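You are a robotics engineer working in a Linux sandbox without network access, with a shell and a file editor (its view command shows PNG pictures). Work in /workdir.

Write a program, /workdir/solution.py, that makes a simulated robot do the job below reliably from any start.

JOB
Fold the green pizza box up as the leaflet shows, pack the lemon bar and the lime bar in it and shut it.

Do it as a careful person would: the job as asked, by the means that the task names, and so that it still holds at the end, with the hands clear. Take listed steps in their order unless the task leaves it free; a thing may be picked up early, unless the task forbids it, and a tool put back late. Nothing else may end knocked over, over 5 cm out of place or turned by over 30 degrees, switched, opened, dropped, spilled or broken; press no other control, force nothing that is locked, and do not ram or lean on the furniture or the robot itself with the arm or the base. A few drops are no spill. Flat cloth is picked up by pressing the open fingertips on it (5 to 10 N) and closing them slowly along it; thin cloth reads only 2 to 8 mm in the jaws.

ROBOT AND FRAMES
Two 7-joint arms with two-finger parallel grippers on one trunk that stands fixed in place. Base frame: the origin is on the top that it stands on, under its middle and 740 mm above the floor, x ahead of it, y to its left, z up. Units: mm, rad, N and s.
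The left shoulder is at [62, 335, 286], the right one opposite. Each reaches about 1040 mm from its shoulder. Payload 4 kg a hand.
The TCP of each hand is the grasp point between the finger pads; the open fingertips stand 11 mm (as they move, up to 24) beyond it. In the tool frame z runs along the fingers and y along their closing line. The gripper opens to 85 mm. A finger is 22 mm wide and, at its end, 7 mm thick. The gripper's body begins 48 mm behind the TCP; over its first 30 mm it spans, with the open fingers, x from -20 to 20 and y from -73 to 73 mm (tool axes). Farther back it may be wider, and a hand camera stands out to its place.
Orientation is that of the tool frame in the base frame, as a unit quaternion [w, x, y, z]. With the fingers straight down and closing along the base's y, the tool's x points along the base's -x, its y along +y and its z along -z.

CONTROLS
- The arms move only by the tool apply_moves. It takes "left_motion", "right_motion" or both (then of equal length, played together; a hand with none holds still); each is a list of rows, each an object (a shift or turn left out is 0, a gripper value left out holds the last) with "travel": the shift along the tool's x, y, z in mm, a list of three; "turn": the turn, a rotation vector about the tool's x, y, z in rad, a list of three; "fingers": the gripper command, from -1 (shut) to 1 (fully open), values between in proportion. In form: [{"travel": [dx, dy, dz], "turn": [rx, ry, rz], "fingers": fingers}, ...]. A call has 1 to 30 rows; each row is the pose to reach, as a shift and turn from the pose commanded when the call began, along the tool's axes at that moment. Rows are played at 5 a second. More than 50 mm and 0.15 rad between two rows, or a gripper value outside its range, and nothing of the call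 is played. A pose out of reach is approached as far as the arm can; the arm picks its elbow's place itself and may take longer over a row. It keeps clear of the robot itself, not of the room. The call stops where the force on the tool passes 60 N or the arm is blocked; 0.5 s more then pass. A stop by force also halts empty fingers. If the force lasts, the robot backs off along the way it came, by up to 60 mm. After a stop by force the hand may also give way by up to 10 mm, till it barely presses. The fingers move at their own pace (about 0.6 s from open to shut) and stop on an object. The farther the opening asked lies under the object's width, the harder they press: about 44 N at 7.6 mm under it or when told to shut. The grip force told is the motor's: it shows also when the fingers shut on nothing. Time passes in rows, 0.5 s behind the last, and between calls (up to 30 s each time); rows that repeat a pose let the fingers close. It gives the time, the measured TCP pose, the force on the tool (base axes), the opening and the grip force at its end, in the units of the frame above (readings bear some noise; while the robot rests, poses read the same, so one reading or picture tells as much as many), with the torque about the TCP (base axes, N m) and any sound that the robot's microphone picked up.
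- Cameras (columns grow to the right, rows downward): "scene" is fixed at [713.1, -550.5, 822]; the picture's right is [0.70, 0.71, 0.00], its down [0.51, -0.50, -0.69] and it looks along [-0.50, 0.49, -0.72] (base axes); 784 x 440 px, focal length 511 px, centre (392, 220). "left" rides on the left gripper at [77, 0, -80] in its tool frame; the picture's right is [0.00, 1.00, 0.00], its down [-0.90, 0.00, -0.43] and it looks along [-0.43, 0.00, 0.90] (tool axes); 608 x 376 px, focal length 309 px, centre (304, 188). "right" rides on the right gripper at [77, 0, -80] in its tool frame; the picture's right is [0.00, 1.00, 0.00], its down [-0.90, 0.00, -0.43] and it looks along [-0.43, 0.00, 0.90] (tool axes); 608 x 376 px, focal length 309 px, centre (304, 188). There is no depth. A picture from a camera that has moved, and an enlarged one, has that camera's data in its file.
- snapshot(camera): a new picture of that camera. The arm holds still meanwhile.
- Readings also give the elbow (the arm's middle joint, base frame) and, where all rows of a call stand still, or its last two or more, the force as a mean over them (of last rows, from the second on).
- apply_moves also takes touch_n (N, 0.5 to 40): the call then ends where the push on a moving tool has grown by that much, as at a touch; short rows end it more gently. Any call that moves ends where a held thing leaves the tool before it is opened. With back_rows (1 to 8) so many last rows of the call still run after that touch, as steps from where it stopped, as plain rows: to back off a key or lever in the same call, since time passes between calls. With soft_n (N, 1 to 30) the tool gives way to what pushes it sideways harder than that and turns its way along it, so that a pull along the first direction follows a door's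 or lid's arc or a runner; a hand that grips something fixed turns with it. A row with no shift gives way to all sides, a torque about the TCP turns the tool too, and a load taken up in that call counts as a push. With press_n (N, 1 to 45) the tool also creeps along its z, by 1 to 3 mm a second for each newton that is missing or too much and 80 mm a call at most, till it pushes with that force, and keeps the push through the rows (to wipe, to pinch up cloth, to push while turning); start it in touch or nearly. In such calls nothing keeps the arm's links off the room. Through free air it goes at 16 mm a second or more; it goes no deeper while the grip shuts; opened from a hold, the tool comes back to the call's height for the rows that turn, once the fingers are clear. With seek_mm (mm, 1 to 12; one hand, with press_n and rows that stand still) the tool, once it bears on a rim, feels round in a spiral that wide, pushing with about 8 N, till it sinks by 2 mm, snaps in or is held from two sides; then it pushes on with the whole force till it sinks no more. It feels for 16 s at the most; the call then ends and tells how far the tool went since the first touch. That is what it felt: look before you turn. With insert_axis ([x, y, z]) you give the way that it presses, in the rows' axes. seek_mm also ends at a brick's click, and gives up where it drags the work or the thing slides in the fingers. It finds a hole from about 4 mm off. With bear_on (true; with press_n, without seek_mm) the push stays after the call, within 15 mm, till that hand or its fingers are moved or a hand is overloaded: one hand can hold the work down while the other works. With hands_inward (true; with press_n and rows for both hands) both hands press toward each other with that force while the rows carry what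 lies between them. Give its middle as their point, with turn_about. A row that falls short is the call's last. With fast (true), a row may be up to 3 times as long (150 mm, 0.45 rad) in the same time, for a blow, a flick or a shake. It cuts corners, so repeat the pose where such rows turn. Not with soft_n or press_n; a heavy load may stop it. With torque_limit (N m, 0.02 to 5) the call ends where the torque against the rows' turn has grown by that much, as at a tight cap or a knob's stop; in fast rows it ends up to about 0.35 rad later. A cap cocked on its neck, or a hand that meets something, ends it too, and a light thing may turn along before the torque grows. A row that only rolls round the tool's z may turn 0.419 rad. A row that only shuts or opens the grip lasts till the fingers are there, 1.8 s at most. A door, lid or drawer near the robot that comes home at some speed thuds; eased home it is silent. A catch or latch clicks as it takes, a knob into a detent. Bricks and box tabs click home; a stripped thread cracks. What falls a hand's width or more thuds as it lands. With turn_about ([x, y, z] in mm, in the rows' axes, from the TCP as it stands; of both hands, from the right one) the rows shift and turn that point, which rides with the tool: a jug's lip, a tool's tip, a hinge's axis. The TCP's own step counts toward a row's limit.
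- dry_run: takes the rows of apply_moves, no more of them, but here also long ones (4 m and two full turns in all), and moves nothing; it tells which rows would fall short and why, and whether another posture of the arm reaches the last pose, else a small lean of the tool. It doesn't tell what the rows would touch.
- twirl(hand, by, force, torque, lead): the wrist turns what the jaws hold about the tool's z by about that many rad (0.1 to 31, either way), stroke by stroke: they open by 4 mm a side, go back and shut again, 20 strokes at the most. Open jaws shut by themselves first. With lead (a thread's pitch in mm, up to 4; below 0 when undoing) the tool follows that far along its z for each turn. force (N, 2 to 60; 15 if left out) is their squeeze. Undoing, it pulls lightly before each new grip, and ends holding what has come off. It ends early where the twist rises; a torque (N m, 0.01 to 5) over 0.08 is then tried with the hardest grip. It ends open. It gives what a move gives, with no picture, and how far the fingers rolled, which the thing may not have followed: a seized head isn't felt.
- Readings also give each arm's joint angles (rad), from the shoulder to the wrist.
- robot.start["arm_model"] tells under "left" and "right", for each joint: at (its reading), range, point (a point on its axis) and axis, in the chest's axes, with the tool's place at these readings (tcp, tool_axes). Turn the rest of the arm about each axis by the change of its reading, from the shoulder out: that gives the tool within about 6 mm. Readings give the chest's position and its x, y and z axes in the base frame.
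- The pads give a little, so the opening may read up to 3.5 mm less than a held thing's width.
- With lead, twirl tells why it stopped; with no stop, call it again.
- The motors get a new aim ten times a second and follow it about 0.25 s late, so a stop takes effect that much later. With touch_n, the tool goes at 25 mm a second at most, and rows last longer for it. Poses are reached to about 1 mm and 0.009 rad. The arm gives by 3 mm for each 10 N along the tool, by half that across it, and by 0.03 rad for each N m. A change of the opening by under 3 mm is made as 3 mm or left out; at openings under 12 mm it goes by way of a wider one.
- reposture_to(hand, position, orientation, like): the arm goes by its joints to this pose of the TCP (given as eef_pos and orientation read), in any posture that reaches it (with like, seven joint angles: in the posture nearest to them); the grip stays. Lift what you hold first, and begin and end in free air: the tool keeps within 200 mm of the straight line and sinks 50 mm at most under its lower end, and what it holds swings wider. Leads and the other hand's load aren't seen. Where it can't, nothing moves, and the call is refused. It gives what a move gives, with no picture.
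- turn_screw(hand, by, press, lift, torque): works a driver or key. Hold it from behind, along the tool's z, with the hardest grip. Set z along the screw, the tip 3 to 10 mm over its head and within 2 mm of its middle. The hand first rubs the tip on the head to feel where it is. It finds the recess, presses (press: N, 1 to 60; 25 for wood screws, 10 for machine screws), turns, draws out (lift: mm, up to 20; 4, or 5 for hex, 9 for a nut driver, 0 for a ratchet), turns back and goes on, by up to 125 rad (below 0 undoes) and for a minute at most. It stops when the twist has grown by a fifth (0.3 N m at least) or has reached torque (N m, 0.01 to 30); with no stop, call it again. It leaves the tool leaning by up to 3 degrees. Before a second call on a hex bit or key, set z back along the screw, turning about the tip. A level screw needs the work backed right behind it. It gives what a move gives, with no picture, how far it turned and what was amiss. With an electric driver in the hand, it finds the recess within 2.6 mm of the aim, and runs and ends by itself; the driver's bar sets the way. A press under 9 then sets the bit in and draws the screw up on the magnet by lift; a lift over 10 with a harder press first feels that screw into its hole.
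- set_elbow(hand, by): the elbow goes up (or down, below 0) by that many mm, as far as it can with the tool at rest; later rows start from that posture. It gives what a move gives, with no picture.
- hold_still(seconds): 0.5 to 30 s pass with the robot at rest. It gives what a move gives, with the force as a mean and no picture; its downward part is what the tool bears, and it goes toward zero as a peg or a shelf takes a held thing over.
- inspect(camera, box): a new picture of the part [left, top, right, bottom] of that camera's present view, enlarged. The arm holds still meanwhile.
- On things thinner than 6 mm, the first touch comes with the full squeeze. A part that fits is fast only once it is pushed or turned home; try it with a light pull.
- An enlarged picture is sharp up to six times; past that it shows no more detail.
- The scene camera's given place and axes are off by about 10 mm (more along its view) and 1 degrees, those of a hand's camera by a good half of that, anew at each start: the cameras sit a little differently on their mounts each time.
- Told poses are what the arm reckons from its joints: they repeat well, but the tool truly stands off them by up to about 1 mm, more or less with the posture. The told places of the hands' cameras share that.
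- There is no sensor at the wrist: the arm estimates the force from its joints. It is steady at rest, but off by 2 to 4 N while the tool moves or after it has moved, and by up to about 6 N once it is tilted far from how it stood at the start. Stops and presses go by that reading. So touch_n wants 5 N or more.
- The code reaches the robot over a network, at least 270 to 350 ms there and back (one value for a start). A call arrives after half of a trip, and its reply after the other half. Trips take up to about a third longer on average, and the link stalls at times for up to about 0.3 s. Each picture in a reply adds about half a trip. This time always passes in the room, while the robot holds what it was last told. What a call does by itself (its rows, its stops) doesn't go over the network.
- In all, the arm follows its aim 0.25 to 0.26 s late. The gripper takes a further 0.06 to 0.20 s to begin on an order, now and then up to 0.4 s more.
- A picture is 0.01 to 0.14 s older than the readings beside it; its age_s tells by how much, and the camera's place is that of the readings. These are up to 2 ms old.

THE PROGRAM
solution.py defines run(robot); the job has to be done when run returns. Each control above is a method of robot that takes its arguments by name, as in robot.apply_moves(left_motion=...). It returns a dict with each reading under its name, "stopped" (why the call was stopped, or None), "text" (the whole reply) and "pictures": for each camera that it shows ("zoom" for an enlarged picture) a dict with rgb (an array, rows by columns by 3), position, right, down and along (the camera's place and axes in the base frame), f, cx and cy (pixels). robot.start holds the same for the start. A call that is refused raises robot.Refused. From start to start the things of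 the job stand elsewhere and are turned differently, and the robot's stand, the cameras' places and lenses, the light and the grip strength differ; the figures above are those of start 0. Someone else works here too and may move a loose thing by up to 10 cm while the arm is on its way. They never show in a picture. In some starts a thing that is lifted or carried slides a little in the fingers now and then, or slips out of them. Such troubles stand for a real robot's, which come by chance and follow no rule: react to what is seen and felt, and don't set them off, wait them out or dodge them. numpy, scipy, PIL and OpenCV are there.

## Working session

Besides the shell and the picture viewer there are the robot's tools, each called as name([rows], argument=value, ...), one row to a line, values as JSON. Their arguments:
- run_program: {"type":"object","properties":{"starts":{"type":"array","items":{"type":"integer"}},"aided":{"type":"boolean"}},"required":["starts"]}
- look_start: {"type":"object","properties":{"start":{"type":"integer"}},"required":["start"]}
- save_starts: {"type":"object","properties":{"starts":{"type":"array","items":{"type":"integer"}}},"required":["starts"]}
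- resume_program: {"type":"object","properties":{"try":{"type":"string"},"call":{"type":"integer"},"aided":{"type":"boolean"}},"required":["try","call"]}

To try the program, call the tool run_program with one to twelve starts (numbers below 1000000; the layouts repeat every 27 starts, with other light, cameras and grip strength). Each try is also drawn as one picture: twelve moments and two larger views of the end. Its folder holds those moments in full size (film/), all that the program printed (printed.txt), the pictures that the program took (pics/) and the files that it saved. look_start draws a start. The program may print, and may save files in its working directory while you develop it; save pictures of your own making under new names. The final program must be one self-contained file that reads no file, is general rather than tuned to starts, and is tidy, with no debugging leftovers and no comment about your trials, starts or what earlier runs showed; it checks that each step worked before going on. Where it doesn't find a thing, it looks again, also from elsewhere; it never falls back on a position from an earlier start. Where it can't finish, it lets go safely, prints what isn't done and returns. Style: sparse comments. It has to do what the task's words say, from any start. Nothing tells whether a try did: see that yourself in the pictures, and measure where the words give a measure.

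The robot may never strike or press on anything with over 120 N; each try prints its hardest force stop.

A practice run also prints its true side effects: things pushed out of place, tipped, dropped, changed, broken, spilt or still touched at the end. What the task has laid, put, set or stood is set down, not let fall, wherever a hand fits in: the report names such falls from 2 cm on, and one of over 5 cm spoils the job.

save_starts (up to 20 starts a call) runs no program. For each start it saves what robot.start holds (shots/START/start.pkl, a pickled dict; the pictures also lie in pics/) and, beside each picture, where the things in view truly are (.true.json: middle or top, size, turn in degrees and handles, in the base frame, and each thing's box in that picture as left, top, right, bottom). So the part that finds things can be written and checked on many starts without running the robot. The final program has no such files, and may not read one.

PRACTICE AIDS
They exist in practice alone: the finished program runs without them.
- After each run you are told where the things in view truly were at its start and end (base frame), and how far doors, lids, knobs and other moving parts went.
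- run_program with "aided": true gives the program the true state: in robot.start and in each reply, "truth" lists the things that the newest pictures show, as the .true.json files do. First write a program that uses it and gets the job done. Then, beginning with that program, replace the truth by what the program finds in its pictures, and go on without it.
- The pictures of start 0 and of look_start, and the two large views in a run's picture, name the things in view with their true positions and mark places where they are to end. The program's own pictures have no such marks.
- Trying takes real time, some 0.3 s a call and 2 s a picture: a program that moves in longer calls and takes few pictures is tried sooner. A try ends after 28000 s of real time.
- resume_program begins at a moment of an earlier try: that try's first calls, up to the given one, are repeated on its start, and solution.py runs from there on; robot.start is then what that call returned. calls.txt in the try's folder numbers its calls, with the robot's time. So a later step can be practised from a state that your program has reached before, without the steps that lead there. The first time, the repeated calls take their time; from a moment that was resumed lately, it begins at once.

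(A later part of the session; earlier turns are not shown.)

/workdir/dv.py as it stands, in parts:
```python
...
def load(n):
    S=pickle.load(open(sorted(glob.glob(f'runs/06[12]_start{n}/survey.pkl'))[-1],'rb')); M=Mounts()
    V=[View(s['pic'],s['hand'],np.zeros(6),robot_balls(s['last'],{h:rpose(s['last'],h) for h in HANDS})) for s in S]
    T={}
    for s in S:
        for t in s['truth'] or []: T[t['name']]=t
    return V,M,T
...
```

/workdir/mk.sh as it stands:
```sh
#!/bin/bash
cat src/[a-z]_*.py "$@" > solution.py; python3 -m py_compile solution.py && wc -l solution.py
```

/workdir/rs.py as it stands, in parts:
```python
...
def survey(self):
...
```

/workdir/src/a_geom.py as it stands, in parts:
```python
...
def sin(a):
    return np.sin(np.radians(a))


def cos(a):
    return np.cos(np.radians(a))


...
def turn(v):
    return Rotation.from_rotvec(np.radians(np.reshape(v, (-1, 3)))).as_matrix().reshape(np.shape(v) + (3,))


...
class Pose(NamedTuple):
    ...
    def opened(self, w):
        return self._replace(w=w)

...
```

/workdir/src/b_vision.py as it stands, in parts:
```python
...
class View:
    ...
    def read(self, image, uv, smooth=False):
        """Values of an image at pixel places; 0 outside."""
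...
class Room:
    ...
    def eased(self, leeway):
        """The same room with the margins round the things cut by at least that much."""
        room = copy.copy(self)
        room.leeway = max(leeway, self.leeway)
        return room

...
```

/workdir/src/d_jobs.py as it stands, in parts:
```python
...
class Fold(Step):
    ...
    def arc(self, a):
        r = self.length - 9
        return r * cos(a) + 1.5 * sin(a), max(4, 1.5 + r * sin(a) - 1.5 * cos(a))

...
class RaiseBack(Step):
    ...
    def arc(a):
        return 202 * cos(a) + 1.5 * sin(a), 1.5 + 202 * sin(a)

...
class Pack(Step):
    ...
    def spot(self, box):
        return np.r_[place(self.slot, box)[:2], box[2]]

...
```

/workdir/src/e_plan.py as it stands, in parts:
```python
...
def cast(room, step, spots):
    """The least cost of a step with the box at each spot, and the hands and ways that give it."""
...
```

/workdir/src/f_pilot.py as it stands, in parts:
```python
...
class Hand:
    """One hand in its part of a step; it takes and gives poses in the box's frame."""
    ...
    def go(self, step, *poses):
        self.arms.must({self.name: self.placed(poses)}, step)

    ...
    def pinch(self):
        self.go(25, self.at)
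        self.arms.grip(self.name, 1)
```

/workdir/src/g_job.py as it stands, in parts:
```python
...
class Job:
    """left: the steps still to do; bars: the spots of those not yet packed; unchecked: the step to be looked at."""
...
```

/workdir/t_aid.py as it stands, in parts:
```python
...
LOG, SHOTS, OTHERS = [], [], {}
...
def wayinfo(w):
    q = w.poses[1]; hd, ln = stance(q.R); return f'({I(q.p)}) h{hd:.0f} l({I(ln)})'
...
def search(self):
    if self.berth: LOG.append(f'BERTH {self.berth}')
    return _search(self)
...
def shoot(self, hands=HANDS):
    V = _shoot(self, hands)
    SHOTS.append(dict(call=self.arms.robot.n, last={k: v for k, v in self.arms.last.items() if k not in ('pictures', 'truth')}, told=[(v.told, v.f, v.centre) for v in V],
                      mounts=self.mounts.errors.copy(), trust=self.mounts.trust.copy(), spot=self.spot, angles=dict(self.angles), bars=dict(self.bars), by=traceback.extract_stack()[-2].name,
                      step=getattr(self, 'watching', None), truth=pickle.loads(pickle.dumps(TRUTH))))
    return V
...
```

```bash
cd /workdir && grep -E "^DO|^DRAG|^CARRY|^TROUBLE|^SEE|T: " runs/109_start1152/log.txt | cut -c1-170 | head -64
```

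```text
  #4 0s snaps T: back=27
SEE RaiseBack back=26 lid=24 err([-0.1  0.2 -0. ]) 
DO Straighten try0 box(180 2 -12) left:(-76 42 43) h-90 l(0 0)
  #13 816s apply |l*3 p(114 58 42) w30/0 F(1 2 -1) |r F(0 -2 -2)  T: box(181 2 -12)
SEE Straighten  err([ 0.1 -0.8  0. ]) 
DO Straighten try0 box(181 1 -12) right:(76 0 43) h90 l(0 0)
  #25 833s apply |l F(0 2 0) |r*3 p(256 -15 43) w3/34 F(2 -1 -4)  T: box(181 1 -12)
SEE Straighten  err([1.1 0.3 0. ]) 
DO RaiseBack try1 box(182 1 -12) left:(21 319 51) h90 l(8 12) right:(0 -78 43) h0 l(0 0)
  #42 860s apply |l F(1 1 0) |r*3 p(167 -74 43) w10/40 F(2 -1 -1)  T: inner=101 box(182 3 -12)
  #44 868s apply |l F(0 1 0) |r*3 p(165 -79 44) w9/40 F(1 -2 -3)  T: box(181 3 -12)
  #45 870s apply |l*5 p(261 283 51) w0/32 F(0 1 0) |r F(2 -3 -4)  T: box(182 3 -12)
  #46 871s apply |l F(0 1 1) |r*3 p(166 -74 43) w9/40 F(1 -1 -2)  T: box(181 3 -12)
  #47 876s apply |l*18 p(218 74 210) w0/32 F(1 4 -1) |r F(1 -2 -2)  T: lid=42 back=64
  #49 885s apply |l*15 p(265 301 108) w0/32 F(0 0 0) |r F(1 -1 -2)  T: lid=23 back=30
  #50 887s apply |l F(0 0 0) |r*3 p(166 -74 43) w30/0 F(1 -1 -2)  T: box(181 2 -12)
SEE RaiseBack back=29 lid=24 err([ 1.3 -0.8  0.2]) 
DO Straighten try1 box(182 1 -12) left:(-76 42 43) h-90 l(0 0)
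  #69 920s apply |l*3 p(114 57 44) w3/35 F(-1 1 -1) |r F(1 -1 -2)  T: box(180 2 -12)
SEE Straighten  err([ 0.9 -1.5 -0.2]) 
DO Straighten try1 box(181 1 -12) right:(76 0 43) h90 l(0 0)
  #80 935s apply |l F(0 1 0) |r*3 p(257 -14 42) w3/35 F(2 -2 -2)  T: box(182 1 -12)
SEE Straighten  err([ 0.7 -0.3  0.2]) 
DRAG left (0 -78 43) h0 l(0 0) (183 1 -12)->(195 -44 0) n7
  #94 959s apply |l*3 p(166 -75 43) w10/40 F(0 1 -1) |r F(1 1 0)  T: inner=101 box(181 2 -12)
  #95 961s apply |l*7 p(196 -121 44) w10/40 F(-1 2 -1) |r F(1 1 0)  T: box(195 -43 0)
DRAG left (0 -78 43) h0 l(0 0) (195 -44 0)->(195 -44 0) n3
  #106 979s apply |l*3 p(195 -122 44) w10/40 F(1 1 -1) |r F(1 -1 -2)  T: box(194 -43 0)
  #107 980s apply |l*3 p(195 -122 44) w30/0 F(0 2 -1) |r F(1 -1 -2)  T: box(194 -44 0)
DRAG left (0 -78 43) h0 l(0 0) (194 -44 0)->(195 -44 0) n3
  #116 990s apply |l*3 p(194 -121 44) w9/40 F(1 2 0) |r F(1 -1 -1)  T: box(194 -42 0)
  #117 992s apply |l*3 p(194 -122 44) w9/40 F(0 1 0) |r F(1 -1 -1)  T: box(194 -43 0)
DRAG left (0 -78 43) h0 l(0 0) (194 -43 0)->(195 -44 0) n3
  #127 1004s apply |l*3 p(193 -121 43) w10/40 F(0 2 -1) |r F(0 -1 -1)  T: inner=102 box(193 -42 0)
  #128 1006s apply |l*3 p(194 -122 44) w10/40 F(-2 2 -1) |r F(0 -1 -1)  T: box(195 -44 0)
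DO RaiseBack try2 box(195 -45 0) left:(22 319 50) h90 l(16 12) right:(0 -78 43) h0 l(10 0)
  #141 1024s apply |l F(0 0 0) |r*3 p(195 -122 43) w10/40 F(1 -2 -1)  T: box(195 -43 0)
  #143 1027s apply |l F(2 0 0) |r*3 p(195 -128 43) w9/40 F(2 -1 -2)  T: box(195 -45 0)
  #144 1029s apply |l*5 p(219 246 50) w0/30 F(1 3 0) |r F(2 -1 -2)  T: box(195 -44 0)
  #145 1030s apply |l F(1 3 0) |r*3 p(195 -122 43) w9/40 F(0 -1 -3)  T: box(195 -43 0)
  #146 1035s apply |l*18 p(218 34 210) w0/30 F(-1 2 0) |r F(0 -1 -2)  T: lid=41 back=66
  #148 1044s apply |l*15 p(218 266 107) w0/30 F(0 0 -1) |r F(1 -1 -2)  T: lid=23 back=31
SEE RaiseBack back=30 lid=23 err([ 1.8 -1.5  0.1]) 
DO Straighten try2 box(197 -45 0) left:(-76 -42 43) h-90 l(0 0)
  #159 0s snaps T: e--=90
  #163 1067s apply |l*3 p(119 -86 44) w3/35 F(-1 0 0) |r F(2 -1 -2)  T: box(196 -43 0)
SEE Straighten  err([ 0.7 -0.9  0.1]) 
DO Straighten try2 box(197 -44 0) right:(76 0 43) h90 l(0 0)
  #178 1086s apply |l F(-2 0 -2) |r*3 p(274 -43 43) w3/35 F(0 -2 -1)  T: box(197 -43 0)
SEE Straighten  err([ 0.4 -0.6  0.1]) 
DO RaiseBack try3 box(197 -44 0) left:(22 319 50) h-90 l(16 12) right:(0 -78 43) h-180 l(10 0)
  #189 1101s apply |l F(0 0 1) |r*3 p(197 -120 42) w10/40 F(3 0 -2)  T: inner=102 box(197 -42 0)
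  #191 1104s apply |l F(0 2 1) |r*3 p(197 -127 43) w9/40 F(2 -2 -3)  T: box(197 -43 0)
  #193 1108s apply |l F(1 2 0) |r*3 p(198 -121 43) w9/40 F(2 0 -2)  T: box(198 -43 0)
  #194 1112s apply |l*18 p(220 35 209) w0/32 F(-1 1 -1) |r F(2 0 -2)  T: lid=41 back=66
  #196 1122s apply |l*15 p(219 267 107) w0/32 F(1 0 -2) |r F(1 0 -2)  T: lid=23 back=31
  #197 1124s apply |l F(1 0 -2) |r*3 p(198 -121 43) w30/0 F(1 0 -2)  T: inner=102
SEE RaiseBack back=30 lid=24 err([ 1.  -0.5  0.1]) 
DO Straighten try3 box(199 -44 0) left:(-76 -42 43) h-90 l(0 0)
  #214 1150s apply |l*3 p(122 -86 43) w30/0 F(1 0 0) |r F(1 -1 -3)  T: box(199 -43 0)
SEE Straighten  err([ 0.5 -1.1 -0.3]) 
DO Straighten try3 box(199 -44 0) right:(76 0 43) h90 l(0 0)
  #228 1167s apply |l F(0 1 0) |r*3 p(275 -44 43) w3/35 F(1 -1 -2)  T: box(198 -43 0)
SEE Straighten  err([ 1.1 -0.7 -0.3]) 
```

```bash
cd /workdir && for d in runs/107* runs/096_start153; do echo "${d#runs/}: $(awk '/^DO RaiseBack/,/^SEE RaiseBack/' $d/log.txt | grep -E 'apply|err' | sed -n '2p;7,9p' | grep -oE 'F\([^)]*\)|err\([^)]*\)|lid=[0-9]+' | tr '\n' ' ' | tr -s ' ' | cut -c1-170) $(grep -E '^DO RaiseBack' $d/log.txt | head -1 | grep -oE 'h-?90 l\([^)]*\)')"; done
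cat > t_exp.py <<'EOF'

def work(self):
    self.survey(); step = next(s for s in self.left if isinstance(s, RaiseBack))
    roles = cast(self.room.eased(self.plan.leeway[step]), step, self.spot[None])[1][0]
    LOG.append(' '.join(f'{h}:{wayinfo(w)}' for h, w in roles.items()))
    self.spot = np.array([180.6, 1.0, -12.0])
    self.shoot()
    hand, holder = [Hand(self.arms, h, way, self.spot, self.confirm_box) for h, way in roles.items()]
    exec(EXP)
Job.work = work
Job.let_go = lambda s: None
EXP = '''
at, grip, foot = hand.at, holder.at.opened(2), np.array([0, -83, 0])
def tipped(a, grip=grip, foot=foot): return Pose(foot + turn([a, 0, 0]) @ (grip.p - foot), turn([a, 0, 0]) @ grip.R, 2)
holder.pinch()
hand.go(30, at(225, 43))
holder.go(5, *map(tipped, (3, 6, 9)))
hand.go(6, at(198.5, 43))
self.shoot()
holder.go(5, *map(tipped, (6, 3, 0)))
for a in (18, 25, 35, 45, 55, 65, 75, 85, 95):
    hand.go(20, at(*step.arc(a))); LOG.append(f'a={a}'); self.shoot()
'''
EOF
python3 - <<'EOF'
import pickle
S=[s for s in pickle.load(open('/workdir/runs/107_start1152/shots.pkl','rb')) if 375<=s['call']<=391]
for s in S: print(s['call'], s['spot'])
EOF
python3 rs.py "107_start1152:375:RaiseBack" && ./mk.sh t_aid.py t_res.py t_exp.py
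```

```text
107_start1134: err([ 0.3 -0.2 0.2]) F(1 0 0) F(0 -3 3) F(1 0 2) F(-1 -3 2) lid=7 F(-1 0 2) F(0 0 1) lid=11  h90 l(-16 12)
107_start1135: F(0 0 0) F(0 1 -1) F(0 0 0) F(-1 0 0) F(1 2 2) F(-1 -3 -1) F(-1 1 1) F(-1 -2 0) lid=7  h90 l(-16 12)
107_start1138: err([0.6 0.2 0.3]) F(2 3 1) F(-1 -4 1) F(2 1 0) F(-1 -4 1) lid=7 F(0 1 0) F(-2 -3 1) lid=11  h90 l(-8 12)
107_start1140: F(2 1 0) F(1 -1 1) F(1 1 0) F(0 0 2) F(0 4 0) F(1 -3 1) F(1 3 0) F(0 -2 1) lid=7  h90 l(-8 12)
107_start1142: err([ 0.5 -0.2 0.4]) F(0 2 0) F(-1 -5 1) F(1 3 0) F(-1 -3 0) lid=6 F(0 0 2) F(-2 -1 1) lid=15  h90 l(-8 12)
107_start1143: err([-0.1 0.1 -0.1]) F(-1 3 1) F(-1 -3 1) F(1 2 1) F(-1 -2 1) lid=6 F(-2 2 2) F(-1 0 -1) lid=10  h-90 l(-16 12)
107_start1145: err([-0.2 0.6 0.3]) F(-2 2 0) F(0 -3 1) F(-2 -1 0) F(-1 0 1) lid=7 F(-1 -2 1) F(1 0 1) lid=11  h90 l(-16 12)
107_start1147: err([-0.7 -0.2 0.4]) F(0 5 0) F(0 -3 1) F(1 2 2) F(-1 -1 0) lid=7 F(0 2 0) F(0 0 0) lid=10  h90 l(-8 12)
107_start1148: err([1.2 0.2 0.3]) F(3 3 2) F(-1 -1 0) F(1 2 2) F(-1 0 -1) lid=6 F(1 1 2) F(0 2 -2) lid=10  h-90 l(-16 12)
107_start1152: err([ 1. -0.6 0.1]) F(2 8 -2) F(0 -6 1) F(0 8 0) F(-1 -10 2) lid=6 F(1 3 0) F(1 -1 0) lid=48  h90 l(8 12)
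107_start1154: F(0 -2 1) F(3 1 1) F(0 -1 0) F(2 0 2) F(0 1 1) F(2 -2 2) F(0 3 0) F(2 0 0) lid=7  h90 l(-8 12)
107_start241: err([ 1.1 -0.3 0. ]) F(0 5 -1) F(-1 -7 0) F(-1 3 -2) F(0 -4 -1) lid=7 F(-1 1 -2) F(-1 -1 -1) lid=11  h90 l(-16 12)
096_start153: err([ 0.4 -0.9 -0.1]) F(1 8 0) F(0 -7 4) F(1 8 0) F(-2 -8 3) lid=6 F(2 3 0) F(0 1 3) lid=27  h90 l(8 12)
375 [181.06082532   0.46004447 -11.83415207]
391 [179.97850687   0.41356571 -11.94739699]
107_start1152 736.9 375 [181.   0. -12.] {'front': 90, 'rim': 81, 'inner': 98, 'flap': 101}
2419 solution.py
```

```bash
cd /workdir && cat > t68.py <<'EOF'
import glob, re, numpy as np
rows=[]
for d in sorted(glob.glob('runs/10[0-7]_*')+glob.glob('runs/09[1-9]_*')):
    try: L=open(d+'/log.txt').read()
    except Exception: continue
    m=re.search(r'DO (LEEWAY )?RaiseBack try0 box\((\S+) (\S+) (\S+)\) (left|right):\(([^)]*)\) (h\S+ l\([^)]*\))',L)
    if not m: continue
    blk=L[m.start():]; blk=blk[:blk.find('SEE RaiseBack')]; ls=blk.split('\n'); h=m.group(5)[0]
    k=[i for i,l in enumerate(ls) if re.search(r'\|%s\*1[5-9] p\(\S+ \S+ 2[01]\d\)'%h,l)]
    if not k: continue
    k=k[-1]; F=lambda l,h:np.array(re.search(r'\|%s[^|]*?F\(([^)]*)\)'%h,l).group(1).split(),float)
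    y=np.radians(float(m.group(4))); ey=np.array([-np.sin(y),np.cos(y),0]); o='r' if h=='l' else 'l'
    f=[round(float((F(ls[i],h)-F(ls[i],o))@ey/2)) for i in (k-3,k-2,k-1)]
    lid=max([int(v) for v in re.findall(r'lid=(\d+)',blk)] or [0])
    rows.append((f[2]-f[0],f,lid,d[5:],int(d.split('start')[1])%27,m.group(6).split()[0],m.group(7)))
rows.sort(reverse=True)
for r in rows[:22]: print(*r)
print(len(rows),np.percentile([r[0] for r in rows],[0,10,50,90,100]))
print([r[:4] for r in rows if r[2]>11])
print([r[:4] for r in rows if 'l(8 ' in r[-1]])
EOF
python3 t68.py | cut -c1-700
```

```text
9 [0, 7, 9] 48 107_start1152 18 21 h90 l(8 12)
7 [1, 7, 8] 27 096_start153 18 21 h90 l(8 12)
5 [-1, 4, 4] 10 103_start1109 2 22 h90 l(16 12)
5 [-1, 2, 4] 12 105_start1050 24 -21 h90 l(-8 12)
4 [0, 4, 4] 11 096_start141 6 -21 h90 l(-8 12)
4 [-1, 2, 3] 10 096_start146 11 -21 h90 l(-8 12)
4 [-2, 3, 2] 11 103_start1014 15 21 h90 l(8 12)
4 [-2, 2, 2] 10 105_start1029 3 -22 h90 l(-16 12)
4 [-2, 2, 2] 10 103_start1111 4 -21 h90 l(-8 12)
4 [-2, 1, 2] 10 094_start131 23 22 h90 l(16 12)
3 [1, 4, 4] 10 094_start108 0 -22 h90 l(-16 12)
3 [0, 6, 3] 11 094_start125 17 22 h-90 l(16 12)
3 [0, 4, 3] 15 107_start1142 8 -21 h90 l(-8 12)
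3 [0, 4, 3] 10 105_start1043 17 22 h-90 l(16 12)
3 [0, 3, 3] 10 094_start124 16 20 h-90 l(0 12)
3 [0, 3, 3] 10 094_start100 19 18 h90 l(-16 12)
3 [-1, 4, 2] 10 107_start1147 13 -21 h90 l(-8 12)
3 [-1, 4, 2] 10 105_start1109 2 22 h90 l(16 12)
3 [-1, 4, 2] 10 105_start1047 21 -22 h-90 l(-16 12)
3 [-1, 4, 2] 10 094_start110 2 22 h90 l(16 12)
3 [-1, 3, 2] 10 107_start1143 9 -22 h-90 l(-16 12)
3 [-1, 2, 2] 11 107_start1134 0 -22 h90 l(-16 12)
67 [0.  0.6 2.  4.  9. ]
[(9, [0, 7, 9], 48, '107_start1152'), (7, [1, 7, 8], 27, '096_start153'), (5, [-1, 2, 4], 12, '105_start1050'), (3, [0, 4, 3], 15, '107_start1142'), (2, [1, 4, 3], 13, '091_start113'), (1, [0, 2, 1], 12, '094_start138'), (0, [2, 6, 2], 12, '103_start1001')]
[(9, [0, 7, 9], 48, '107_start1152'), (7, [1, 7, 8], 27, '096_start153'), (4, [-2, 3, 2], 11, '103_start1014'), (1, [0, 2, 1], 10, '094_start123'), (0, [1, 5, 1], 10, '091_start123')]
```

resume_program(try="107_start1152", call=375, aided=true)

```text
start 1152: the program ran to its end; ended at 799 s after 37 calls; force stops 0; side effects: gift front is still touched; gift inner is still touched; gift lid is still touched; picture: runs/110_start1152/film.png
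truly, at the start (base frame, mm): green pizza box middle [167.0, 1.0, 2.0], turned 12.0 degrees; lemon bar middle [-5.0, -216.0, 10.0], turned -19.0 degrees; green pizza box inside top [167.0, 2.0, 3.0], turned 12.0 degrees; lime bar middle [181.0, -254.0, 10.0], turned -12.0 degrees; green pizza box right front ear middle [289.0, -84.0, 2.0], turned to -0.0 degrees (shut 90.0, open 0.0); green pizza box right side middle [268.0, 21.0, 2.0], turned to -0.0 degrees (shut 90.0, open 0.0); leaflet middle [440.0, 198.0, 133.0], turned -100.0 degrees; green pizza box front wall middle [189.0, -104.0, 2.0], turned to -0.0 degrees (shut 90.0, open 0.0); green pizza box wall top middle [195.0, -133.0, 2.0], turned to -0.0 degrees (shut 90.0, open 0.0); green pizza box inner wall middle [200.0, -161.0, 2.0], turned to 0.0 degrees (shut 90.0, open 0.0); green pizza box right back ear middle [246.0, 126.0, 2.0], turned to 0.0 degrees (shut 90.0, open 0.0); loaf tin middle [495.0, -280.0, 35.0], turned -84.0 degrees; green pizza box back wall middle [146.0, 106.0, 2.0], turned to -0.0 degrees (shut 90.0, open 0.0); green pizza box left front ear middle [89.0, -125.0, 2.0], turned to -0.0 degrees (shut 90.0, open 0.0); green pizza box left side middle [67.0, -20.0, 2.0], turned to -0.0 degrees (shut 90.0, open 0.0); green pizza box right lid wing middle [215.0, 227.0, 2.0], turned to 0.0 degrees (shut 90.0, open 0.0)
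truly, at the end (base frame, mm): green pizza box middle [179.0, 3.0, 2.0], turned -12.0 degrees; lemon bar middle [-5.0, -216.0, 10.0], turned -19.0 degrees; green pizza box inside top [179.0, 4.0, 3.0], turned -12.0 degrees; lime bar middle [341.0, -361.0, 10.0], turned 30.0 degrees; green pizza box wall top middle [163.0, -73.0, 54.0], turned to 80.3 degrees (shut 90.0, open 0.0); green pizza box inner wall middle [163.0, -70.0, 29.0], turned to 100.1 degrees (shut 90.0, open 0.0); green pizza box front wall middle [162.0, -77.0, 28.0], turned to 90.5 degrees (shut 90.0, open 0.0); green pizza box right front ear middle [208.0, -83.0, 27.0], turned to 89.9 degrees (shut 90.0, open 0.0); green pizza box lid flap middle [187.0, 41.0, 184.0], turned to 101.1 degrees (shut 90.0, open 0.0); green pizza box lid middle [196.0, 82.0, 121.0], turned to 42.5 degrees (shut 90.0, open 0.0); green pizza box right side middle [253.0, -13.0, 28.0], turned to 91.4 degrees (shut 90.0, open 0.0); green pizza box right lid wing middle [273.0, 47.0, 119.0], turned to 59.6 degrees (shut 90.0, open 0.0); green pizza box left side middle [104.0, 19.0, 28.0], turned to 89.8 degrees (shut 90.0, open 0.0); green pizza box left lid wing middle [113.0, 82.0, 119.0], turned to 61.0 degrees (shut 90.0, open 0.0); green pizza box left back ear middle [149.0, 89.0, 27.0], turned to 91.9 degrees (shut 90.0, open 0.0); green pizza box back wall middle [199.0, 93.0, 25.0], turned to 65.1 degrees (shut 90.0, open 0.0)
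truly, parts that move: green pizza box right front ear turns from 90 (shut) to 0 (open) degrees: -0 at the start, -69 to 159.5 on the way, 89.9 at the end; green pizza box right side turns from 90 (shut) to 0 (open) degrees: -0 at the start, -0 to 158 on the way, 91.4 at the end; green pizza box front wall turns from 90 (shut) to 0 (open) degrees: -0 at the start, -0.1 to 90.5 on the way, 90.5 at the end; green pizza box wall top turns from 90 (shut) to 0 (open) degrees: -0 at the start, -0.1 to 81 on the way, 80.3 at the end; green pizza box inner wall turns from 90 (shut) to 0 (open) degrees: 0 at the start, 0 to 106.2 on the way, 100.1 at the end; green pizza box right back ear turns from 90 (shut) to 0 (open) degrees: 0 at the start, -69 to 158 on the way, 90.2 at the end; green pizza box back wall turns from 90 (shut) to 0 (open) degrees: -0 at the start, -3 to 65.1 on the way, 65.1 at the end; green pizza box left front ear turns from 90 (shut) to 0 (open) degrees: -0 at the start, -67.1 to 155.5 on the way, 90 at the end
Not done: raising the back wall, packing the bars, bringing the lid down, shutting the lid
```

```bash
cd /workdir && ls && ls src src_bak7 && wc -l src/*.py && head -c 5000 runs/110_start1152/log.txt
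```

```text
__pycache__
avg.npy
cal.pkl
camstats.pkl
chk.py
cn.py
colours.pkl
dbg.py
dbg2.py
dbg3.py
dj.py
dl.py
dv.py
e1.py
e10.py
e11.py
e12.py
e13.py
e14.py
e15.py
e16.py
e17.py
e18.py
e19.py
e2.py
e20.py
e21.py
e22.py
e23.py
e24.py
e25.py
e26.py
e27.py
e28.py
e29.py
e3.py
e30.py
e31.py
e32.py
e33.py
e34.py
e35.py
e36.py
e37.py
e38.py
e39.py
e4.py
e40.py
e41.py
e42.py
e43.py
e44.py
e45.py
e46.py
e47.py
e48.py
e49.py
e5.py
e50.py
e51.py
e52.py
e53.py
e6.py
e7.py
e8.py
e9.py
ed.py
exp.py
exp2.py
fail18.pkl
fail50.pkl
final_106.txt
freeA.pkl
freeB.pkl
lc.sh
lg.sh
lib0.py
lx.sh
mem.py
mk.sh
mkexp.py
mont.py
mv.py
o1.txt
o2.txt
old_d_jobs.py.txt
pics
pr.py
pv.py
pv2.py
rb.py
rect.py
rl.sh
roll.py
rooms.pkl
rooms8.pkl
rooms_raw.pkl
rs.py
runs
seen.pkl
shots
sm.py
solution.py
src
src_bak1
src_bak2
src_bak3
src_bak4
src_bak5
src_bak6
src_bak7
st.sh
start0
stats.py
stub.py
sv.py
t1.py
t10.py
t11.py
t12.py
t13.py
t14.py
t15.py
t16.py
t17.py
t18.py
t19.py
t2.py
t20.py
t21.py
t22.py
t23.py
t3.py
t30.py
t31.py
t32.py
t33.py
t34.py
t35.py
t36.py
t37.py
t38.py
t39.py
t4.py
t40.py
t41.py
t42.py
t43.py
t44.py
t5.py
t50.py
t51.py
t52.py
t53.py
t54.py
t55.py
t56.py
t57.py
t58.py
t59.py
t6.py
t60.py
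t61.py
t62.py
t63.py
t64.py
t65.py
t66.py
t67.py
t68.py
t7.py
t8.py
t9.py
t_aid.py
t_exp.py
t_probe.py
t_rep.py
t_res.py
t_survey.py
t_tug.py
tr.sh
tv.py
v
x1.py
x2.py
x3.py
x4.py
x5.py
x6.py
x7.py
x_base.py
src:
a_geom.py
b_vision.py
c_arms.py
d_jobs.py
e_plan.py
f_pilot.py
g_job.py

src_bak7:
a_geom.py
b_vision.py
c_arms.py
d_jobs.py
e_plan.py
f_pilot.py
g_job.py
   311 src/a_geom.py
   439 src/b_vision.py
   130 src/c_arms.py
   449 src/d_jobs.py
   191 src/e_plan.py
   257 src/f_pilot.py
   491 src/g_job.py
  2268 total
PLAN Fold s-:166 Fold s+:753 Ear e--:228 Ear e-+:354 Ear e+-:574 Ear e++:544 LiftFront:770 Roll:597 Lock:1298 Fold w-:519 Fold w+:821 Fold flap:528 Straighten:1263 Straighten:1322 RaiseBack:403 Pack:1274 Pack:1292 LowerLid:51 PressLid:2849
left:(21 319 51) h90 l(8 12) right:(0 -78 43) h0 l(0 0)
  #3 770s apply |l F(1 1 0) |r*5 p(165 -76 42) w30/0 F(2 -1 0)  T: e-+=92
  #4 772s apply |l F(1 1 0) |r*3 p(165 -76 42) w10/39 F(2 -1 -1)  T: inner=100
  #5 774s apply |l*4 p(268 309 50) w0/31 F(1 1 0) |r F(2 -1 -2) 
  #6 775s apply |l F(1 1 0) |r*3 p(164 -80 43) w10/40 F(1 -1 -2) 
  #7 777s apply |l*5 p(263 285 50) w0/30 F(3 9 0) |r F(-1 -6 -1)  T: box(178 -3 -12)
  #10 779s apply |l F(2 8 -2) |r*3 p(164 -77 44) w10/40 F(0 -10 1)  T: lid=6 box(178 -1 -12)
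  #11 780s apply |l*2 p(263 280 73) w0/30 F(2 9 0) |r F(0 -10 1)  T: lid=13
a=18
  #14 783s apply |l*2 p(260 270 95) w0/30 F(1 6 0) |r F(0 -9 0)  T: lid=19
a=25
  #16 0s snaps T: box(178 0 -12)
  #17 785s apply |l*2 p(255 252 125) w0/30 F(1 3 -1) |r F(1 -4 -1)  T: lid=28 box(179 2 -12)
a=35
  #20 787s apply |l*2 p(251 230 152) w0/30 F(0 2 -1) |r F(2 -1 0)  T: lid=33 box(180 3 -12)
a=45
  #21 0s snaps T: box(179 3 -12)
  #23 790s apply |l*2 p(245 203 175) w0/30 F(0 2 -1) |r F(2 -1 0)  T: lid=36
a=55
  #26 792s apply |l*2 p(239 173 191) w0/30 F(1 2 0) |r F(2 -1 0)  T: lid=38
a=65
  #29 794s apply |l*2 p(232 141 204) w0/30 F(1 3 -1) |r F(2 -2 0)  T: lid=40
a=75
  #32 796s apply |l*2 p(225 106 210) w0/30 F(0 2 0) |r F(2 -2 0)  T: lid=42
a=85
  #35 798s apply |l*2 p(217 73 210) w0/31 F(2 3 0) |r F(2 -2 0) 
a=95
END real 91s
```

```bash
cd /workdir && cat t_exp.py | head -c 6000; echo ------; cat mk.sh; echo -----; cat t_aid.py | head -c 4000
```

```text
def work(self):
    self.survey(); step = next(s for s in self.left if isinstance(s, RaiseBack))
    roles = cast(self.room.eased(self.plan.leeway[step]), step, self.spot[None])[1][0]
    LOG.append(' '.join(f'{h}:{wayinfo(w)}' for h, w in roles.items()))
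    self.spot = np.array([180.6, 1.0, -12.0])
    self.shoot()
    hand, holder = [Hand(self.arms, h, way, self.spot, self.confirm_box) for h, way in roles.items()]
    exec(EXP)
Job.work = work
Job.let_go = lambda s: None
EXP = '''
at, grip, foot = hand.at, holder.at.opened(2), np.array([0, -83, 0])
def tipped(a, grip=grip, foot=foot): return Pose(foot + turn([a, 0, 0]) @ (grip.p - foot), turn([a, 0, 0]) @ grip.R, 2)
holder.pinch()
hand.go(30, at(225, 43))
holder.go(5, *map(tipped, (3, 6, 9)))
hand.go(6, at(198.5, 43))
self.shoot()
holder.go(5, *map(tipped, (6, 3, 0)))
for a in (18, 25, 35, 45, 55, 65, 75, 85, 95):
    hand.go(20, at(*step.arc(a))); LOG.append(f'a={a}'); self.shoot()
'''
------
#!/bin/bash
cat src/[a-z]_*.py "$@" > solution.py; python3 -m py_compile solution.py && wc -l solution.py
-----


# ---- dev patch: logs, saved views, truth
import pickle, time, traceback
OVERRIDE = False
LOG, SHOTS, OTHERS = [], [], {}
NAMES = {'left side': ('side', -1), 'right side': ('side', 1), 'back wall': 'back', 'front wall': 'front', 'wall top': 'rim', 'inner wall': 'inner', 'lid': 'lid', 'lid flap': 'flap',
         'left lid wing': ('wing', -1), 'right lid wing': ('wing', 1), 'left back ear': ('ear', -1, 1), 'right back ear': ('ear', 1, 1), 'left front ear': ('ear', -1, -1), 'right front ear': ('ear', 1, -1)}
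TRUTH = dict(angles={}, bars={}, spot=None, tilt={})
def short(k): return k if isinstance(k, str) else k[0][0] + ''.join('-+'[v > 0] for v in k[1:])
def label(st): return type(st).__name__ + (' ' + short(st.panel) if hasattr(st, 'panel') else '')
def I(v): return ' '.join(str(int(round(x))) for x in v)
def absorb(r):
    old = dict(TRUTH['angles']), TRUTH['spot'], dict(TRUTH['bars']); o = []
    for t in r.get('truth') or []:
        n = t['name']
        if n == 'green pizza box': TRUTH['spot'] = np.r_[t['centre'][:2], wrap(t['yaw'] - 90) + 90]; TRUTH['tilt']['box'] = t.get('tilt')
        elif n[16:] in NAMES and 'now' in t: TRUTH['angles'][NAMES[n[16:]]] = t['now']
        elif not n.startswith('green pizza') and not n.endswith(' bar'):
            c = np.array(t['centre'][:2]); was = OTHERS.setdefault(n, c)
            if norm(c - was) > 2.5: o.append(f'MOVED {n}({I(c - was)})'); OTHERS[n] = c
        elif n.endswith(' bar') and n[:-4] in BARS: TRUTH['bars'][n[:-4]] = np.r_[t['centre'][:2], wrap(t['yaw'] - 90, 180)]; TRUTH['tilt'][n] = (t.get('tilt'), t['centre'][2])
    o += [f'{short(k)}={v:.0f}' for k, v in TRUTH['angles'].items() if abs(v - old[0].get(k, 0)) > 0.9]
    if TRUTH['spot'] is not None and (old[1] is None or moved(old[1], TRUTH['spot']) > 0.9): o.append(f"box({I(TRUTH['spot'])})")
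    o += [f"{k}({I(v)}){TRUTH['tilt'][k + ' bar']}" for k, v in TRUTH['bars'].items() if k not in old[2] or moved(old[2][k], v) > 1.5]
    return ' '.join(o)
class Spy:
    def __init__(s, robot): s.r, s.start, s.Refused, s.n = robot, robot.start, robot.Refused, 0; absorb(robot.start)
    def __getattr__(s, name):
        def call(**k):
            r = getattr(s.r, name)(**k); s.n += 1; t = absorb(r)
            if name == 'dry_run':
                if 'short by' in r['text']: LOG.append('  #dry ' + r['text'][:200].replace('\n', ' '))
                return r
            o = f"  #{s.n} {r.get('time', 0):.0f}s {name[:5]}"
            if name != 'snapshot':
                for h in HANDS:
                    m = k.get(h + '_motion')
                    o += f" |{h[0]}" + (f"*{len(m)} p({I(r[h + '_eef_pos'])}) w{r[h + '_gripper_width']:.0f}/{r[h + '_gripper_force']:.0f}" if m else '') + f" F({I(r[h + '_contact_force'])})"
                o += ' ' + ' '.join(l[:150] for l in r['text'].split('\n') if l and not l.startswith(('time', 'left_', 'right_', 'chest', 'pictures', 'left joints', 'right joints', 'stops so')))
            if name != 'snapshot' or t: LOG.append(o + (' T: ' + t if t else ''))
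            return r
        return call
def spy_on(cls, name, f):
    g = getattr(cls, name)
    def h(self, *a, **k):
        LOG.append(f(self, *a, **k)); flush(); return g(self, *a, **k)
    setattr(cls, name, h)
def flush():
    open('log.txt', 'w').write('\n'.join(LOG) + '\n'); pickle.dump(SHOTS, open('shots.pkl', 'wb'))
def wayinfo(w):
    q = w.poses[1]; hd, ln = stance(q.R); return f'({I(q.p)}) h{hd:.0f} l({I(ln)})'
spy_on(Job, 'do', lambda s, st, roles: f"DO {'LEEWAY ' * (s.room.leeway > 0)}{label(st)} try{s.tries[st]} box({I(s.spot)}) " + ' '.join(f'{h}:{wayinfo(w)}' for h, w in roles.items()))
spy_on(Job, 'drag', lambda s, h, w, sp: f'DRAG {"LEEWAY " * (s.room.leeway > 0)}{h} {wayinfo(w)} ({I(sp[0])})->({I(sp[-1])}) n{len(sp)}')
spy_on(Job, 'carry', lambda s, n, h, i, k, g, f: f'CARRY {n} {h} {i}/{k} ({I(s.bars[n])})->({I(g())})')
spy_on(Job, 'recover', lambda s, t: f'TROUBLE {t} @' + '<'.join(f.name for f in traceback.extract_
```

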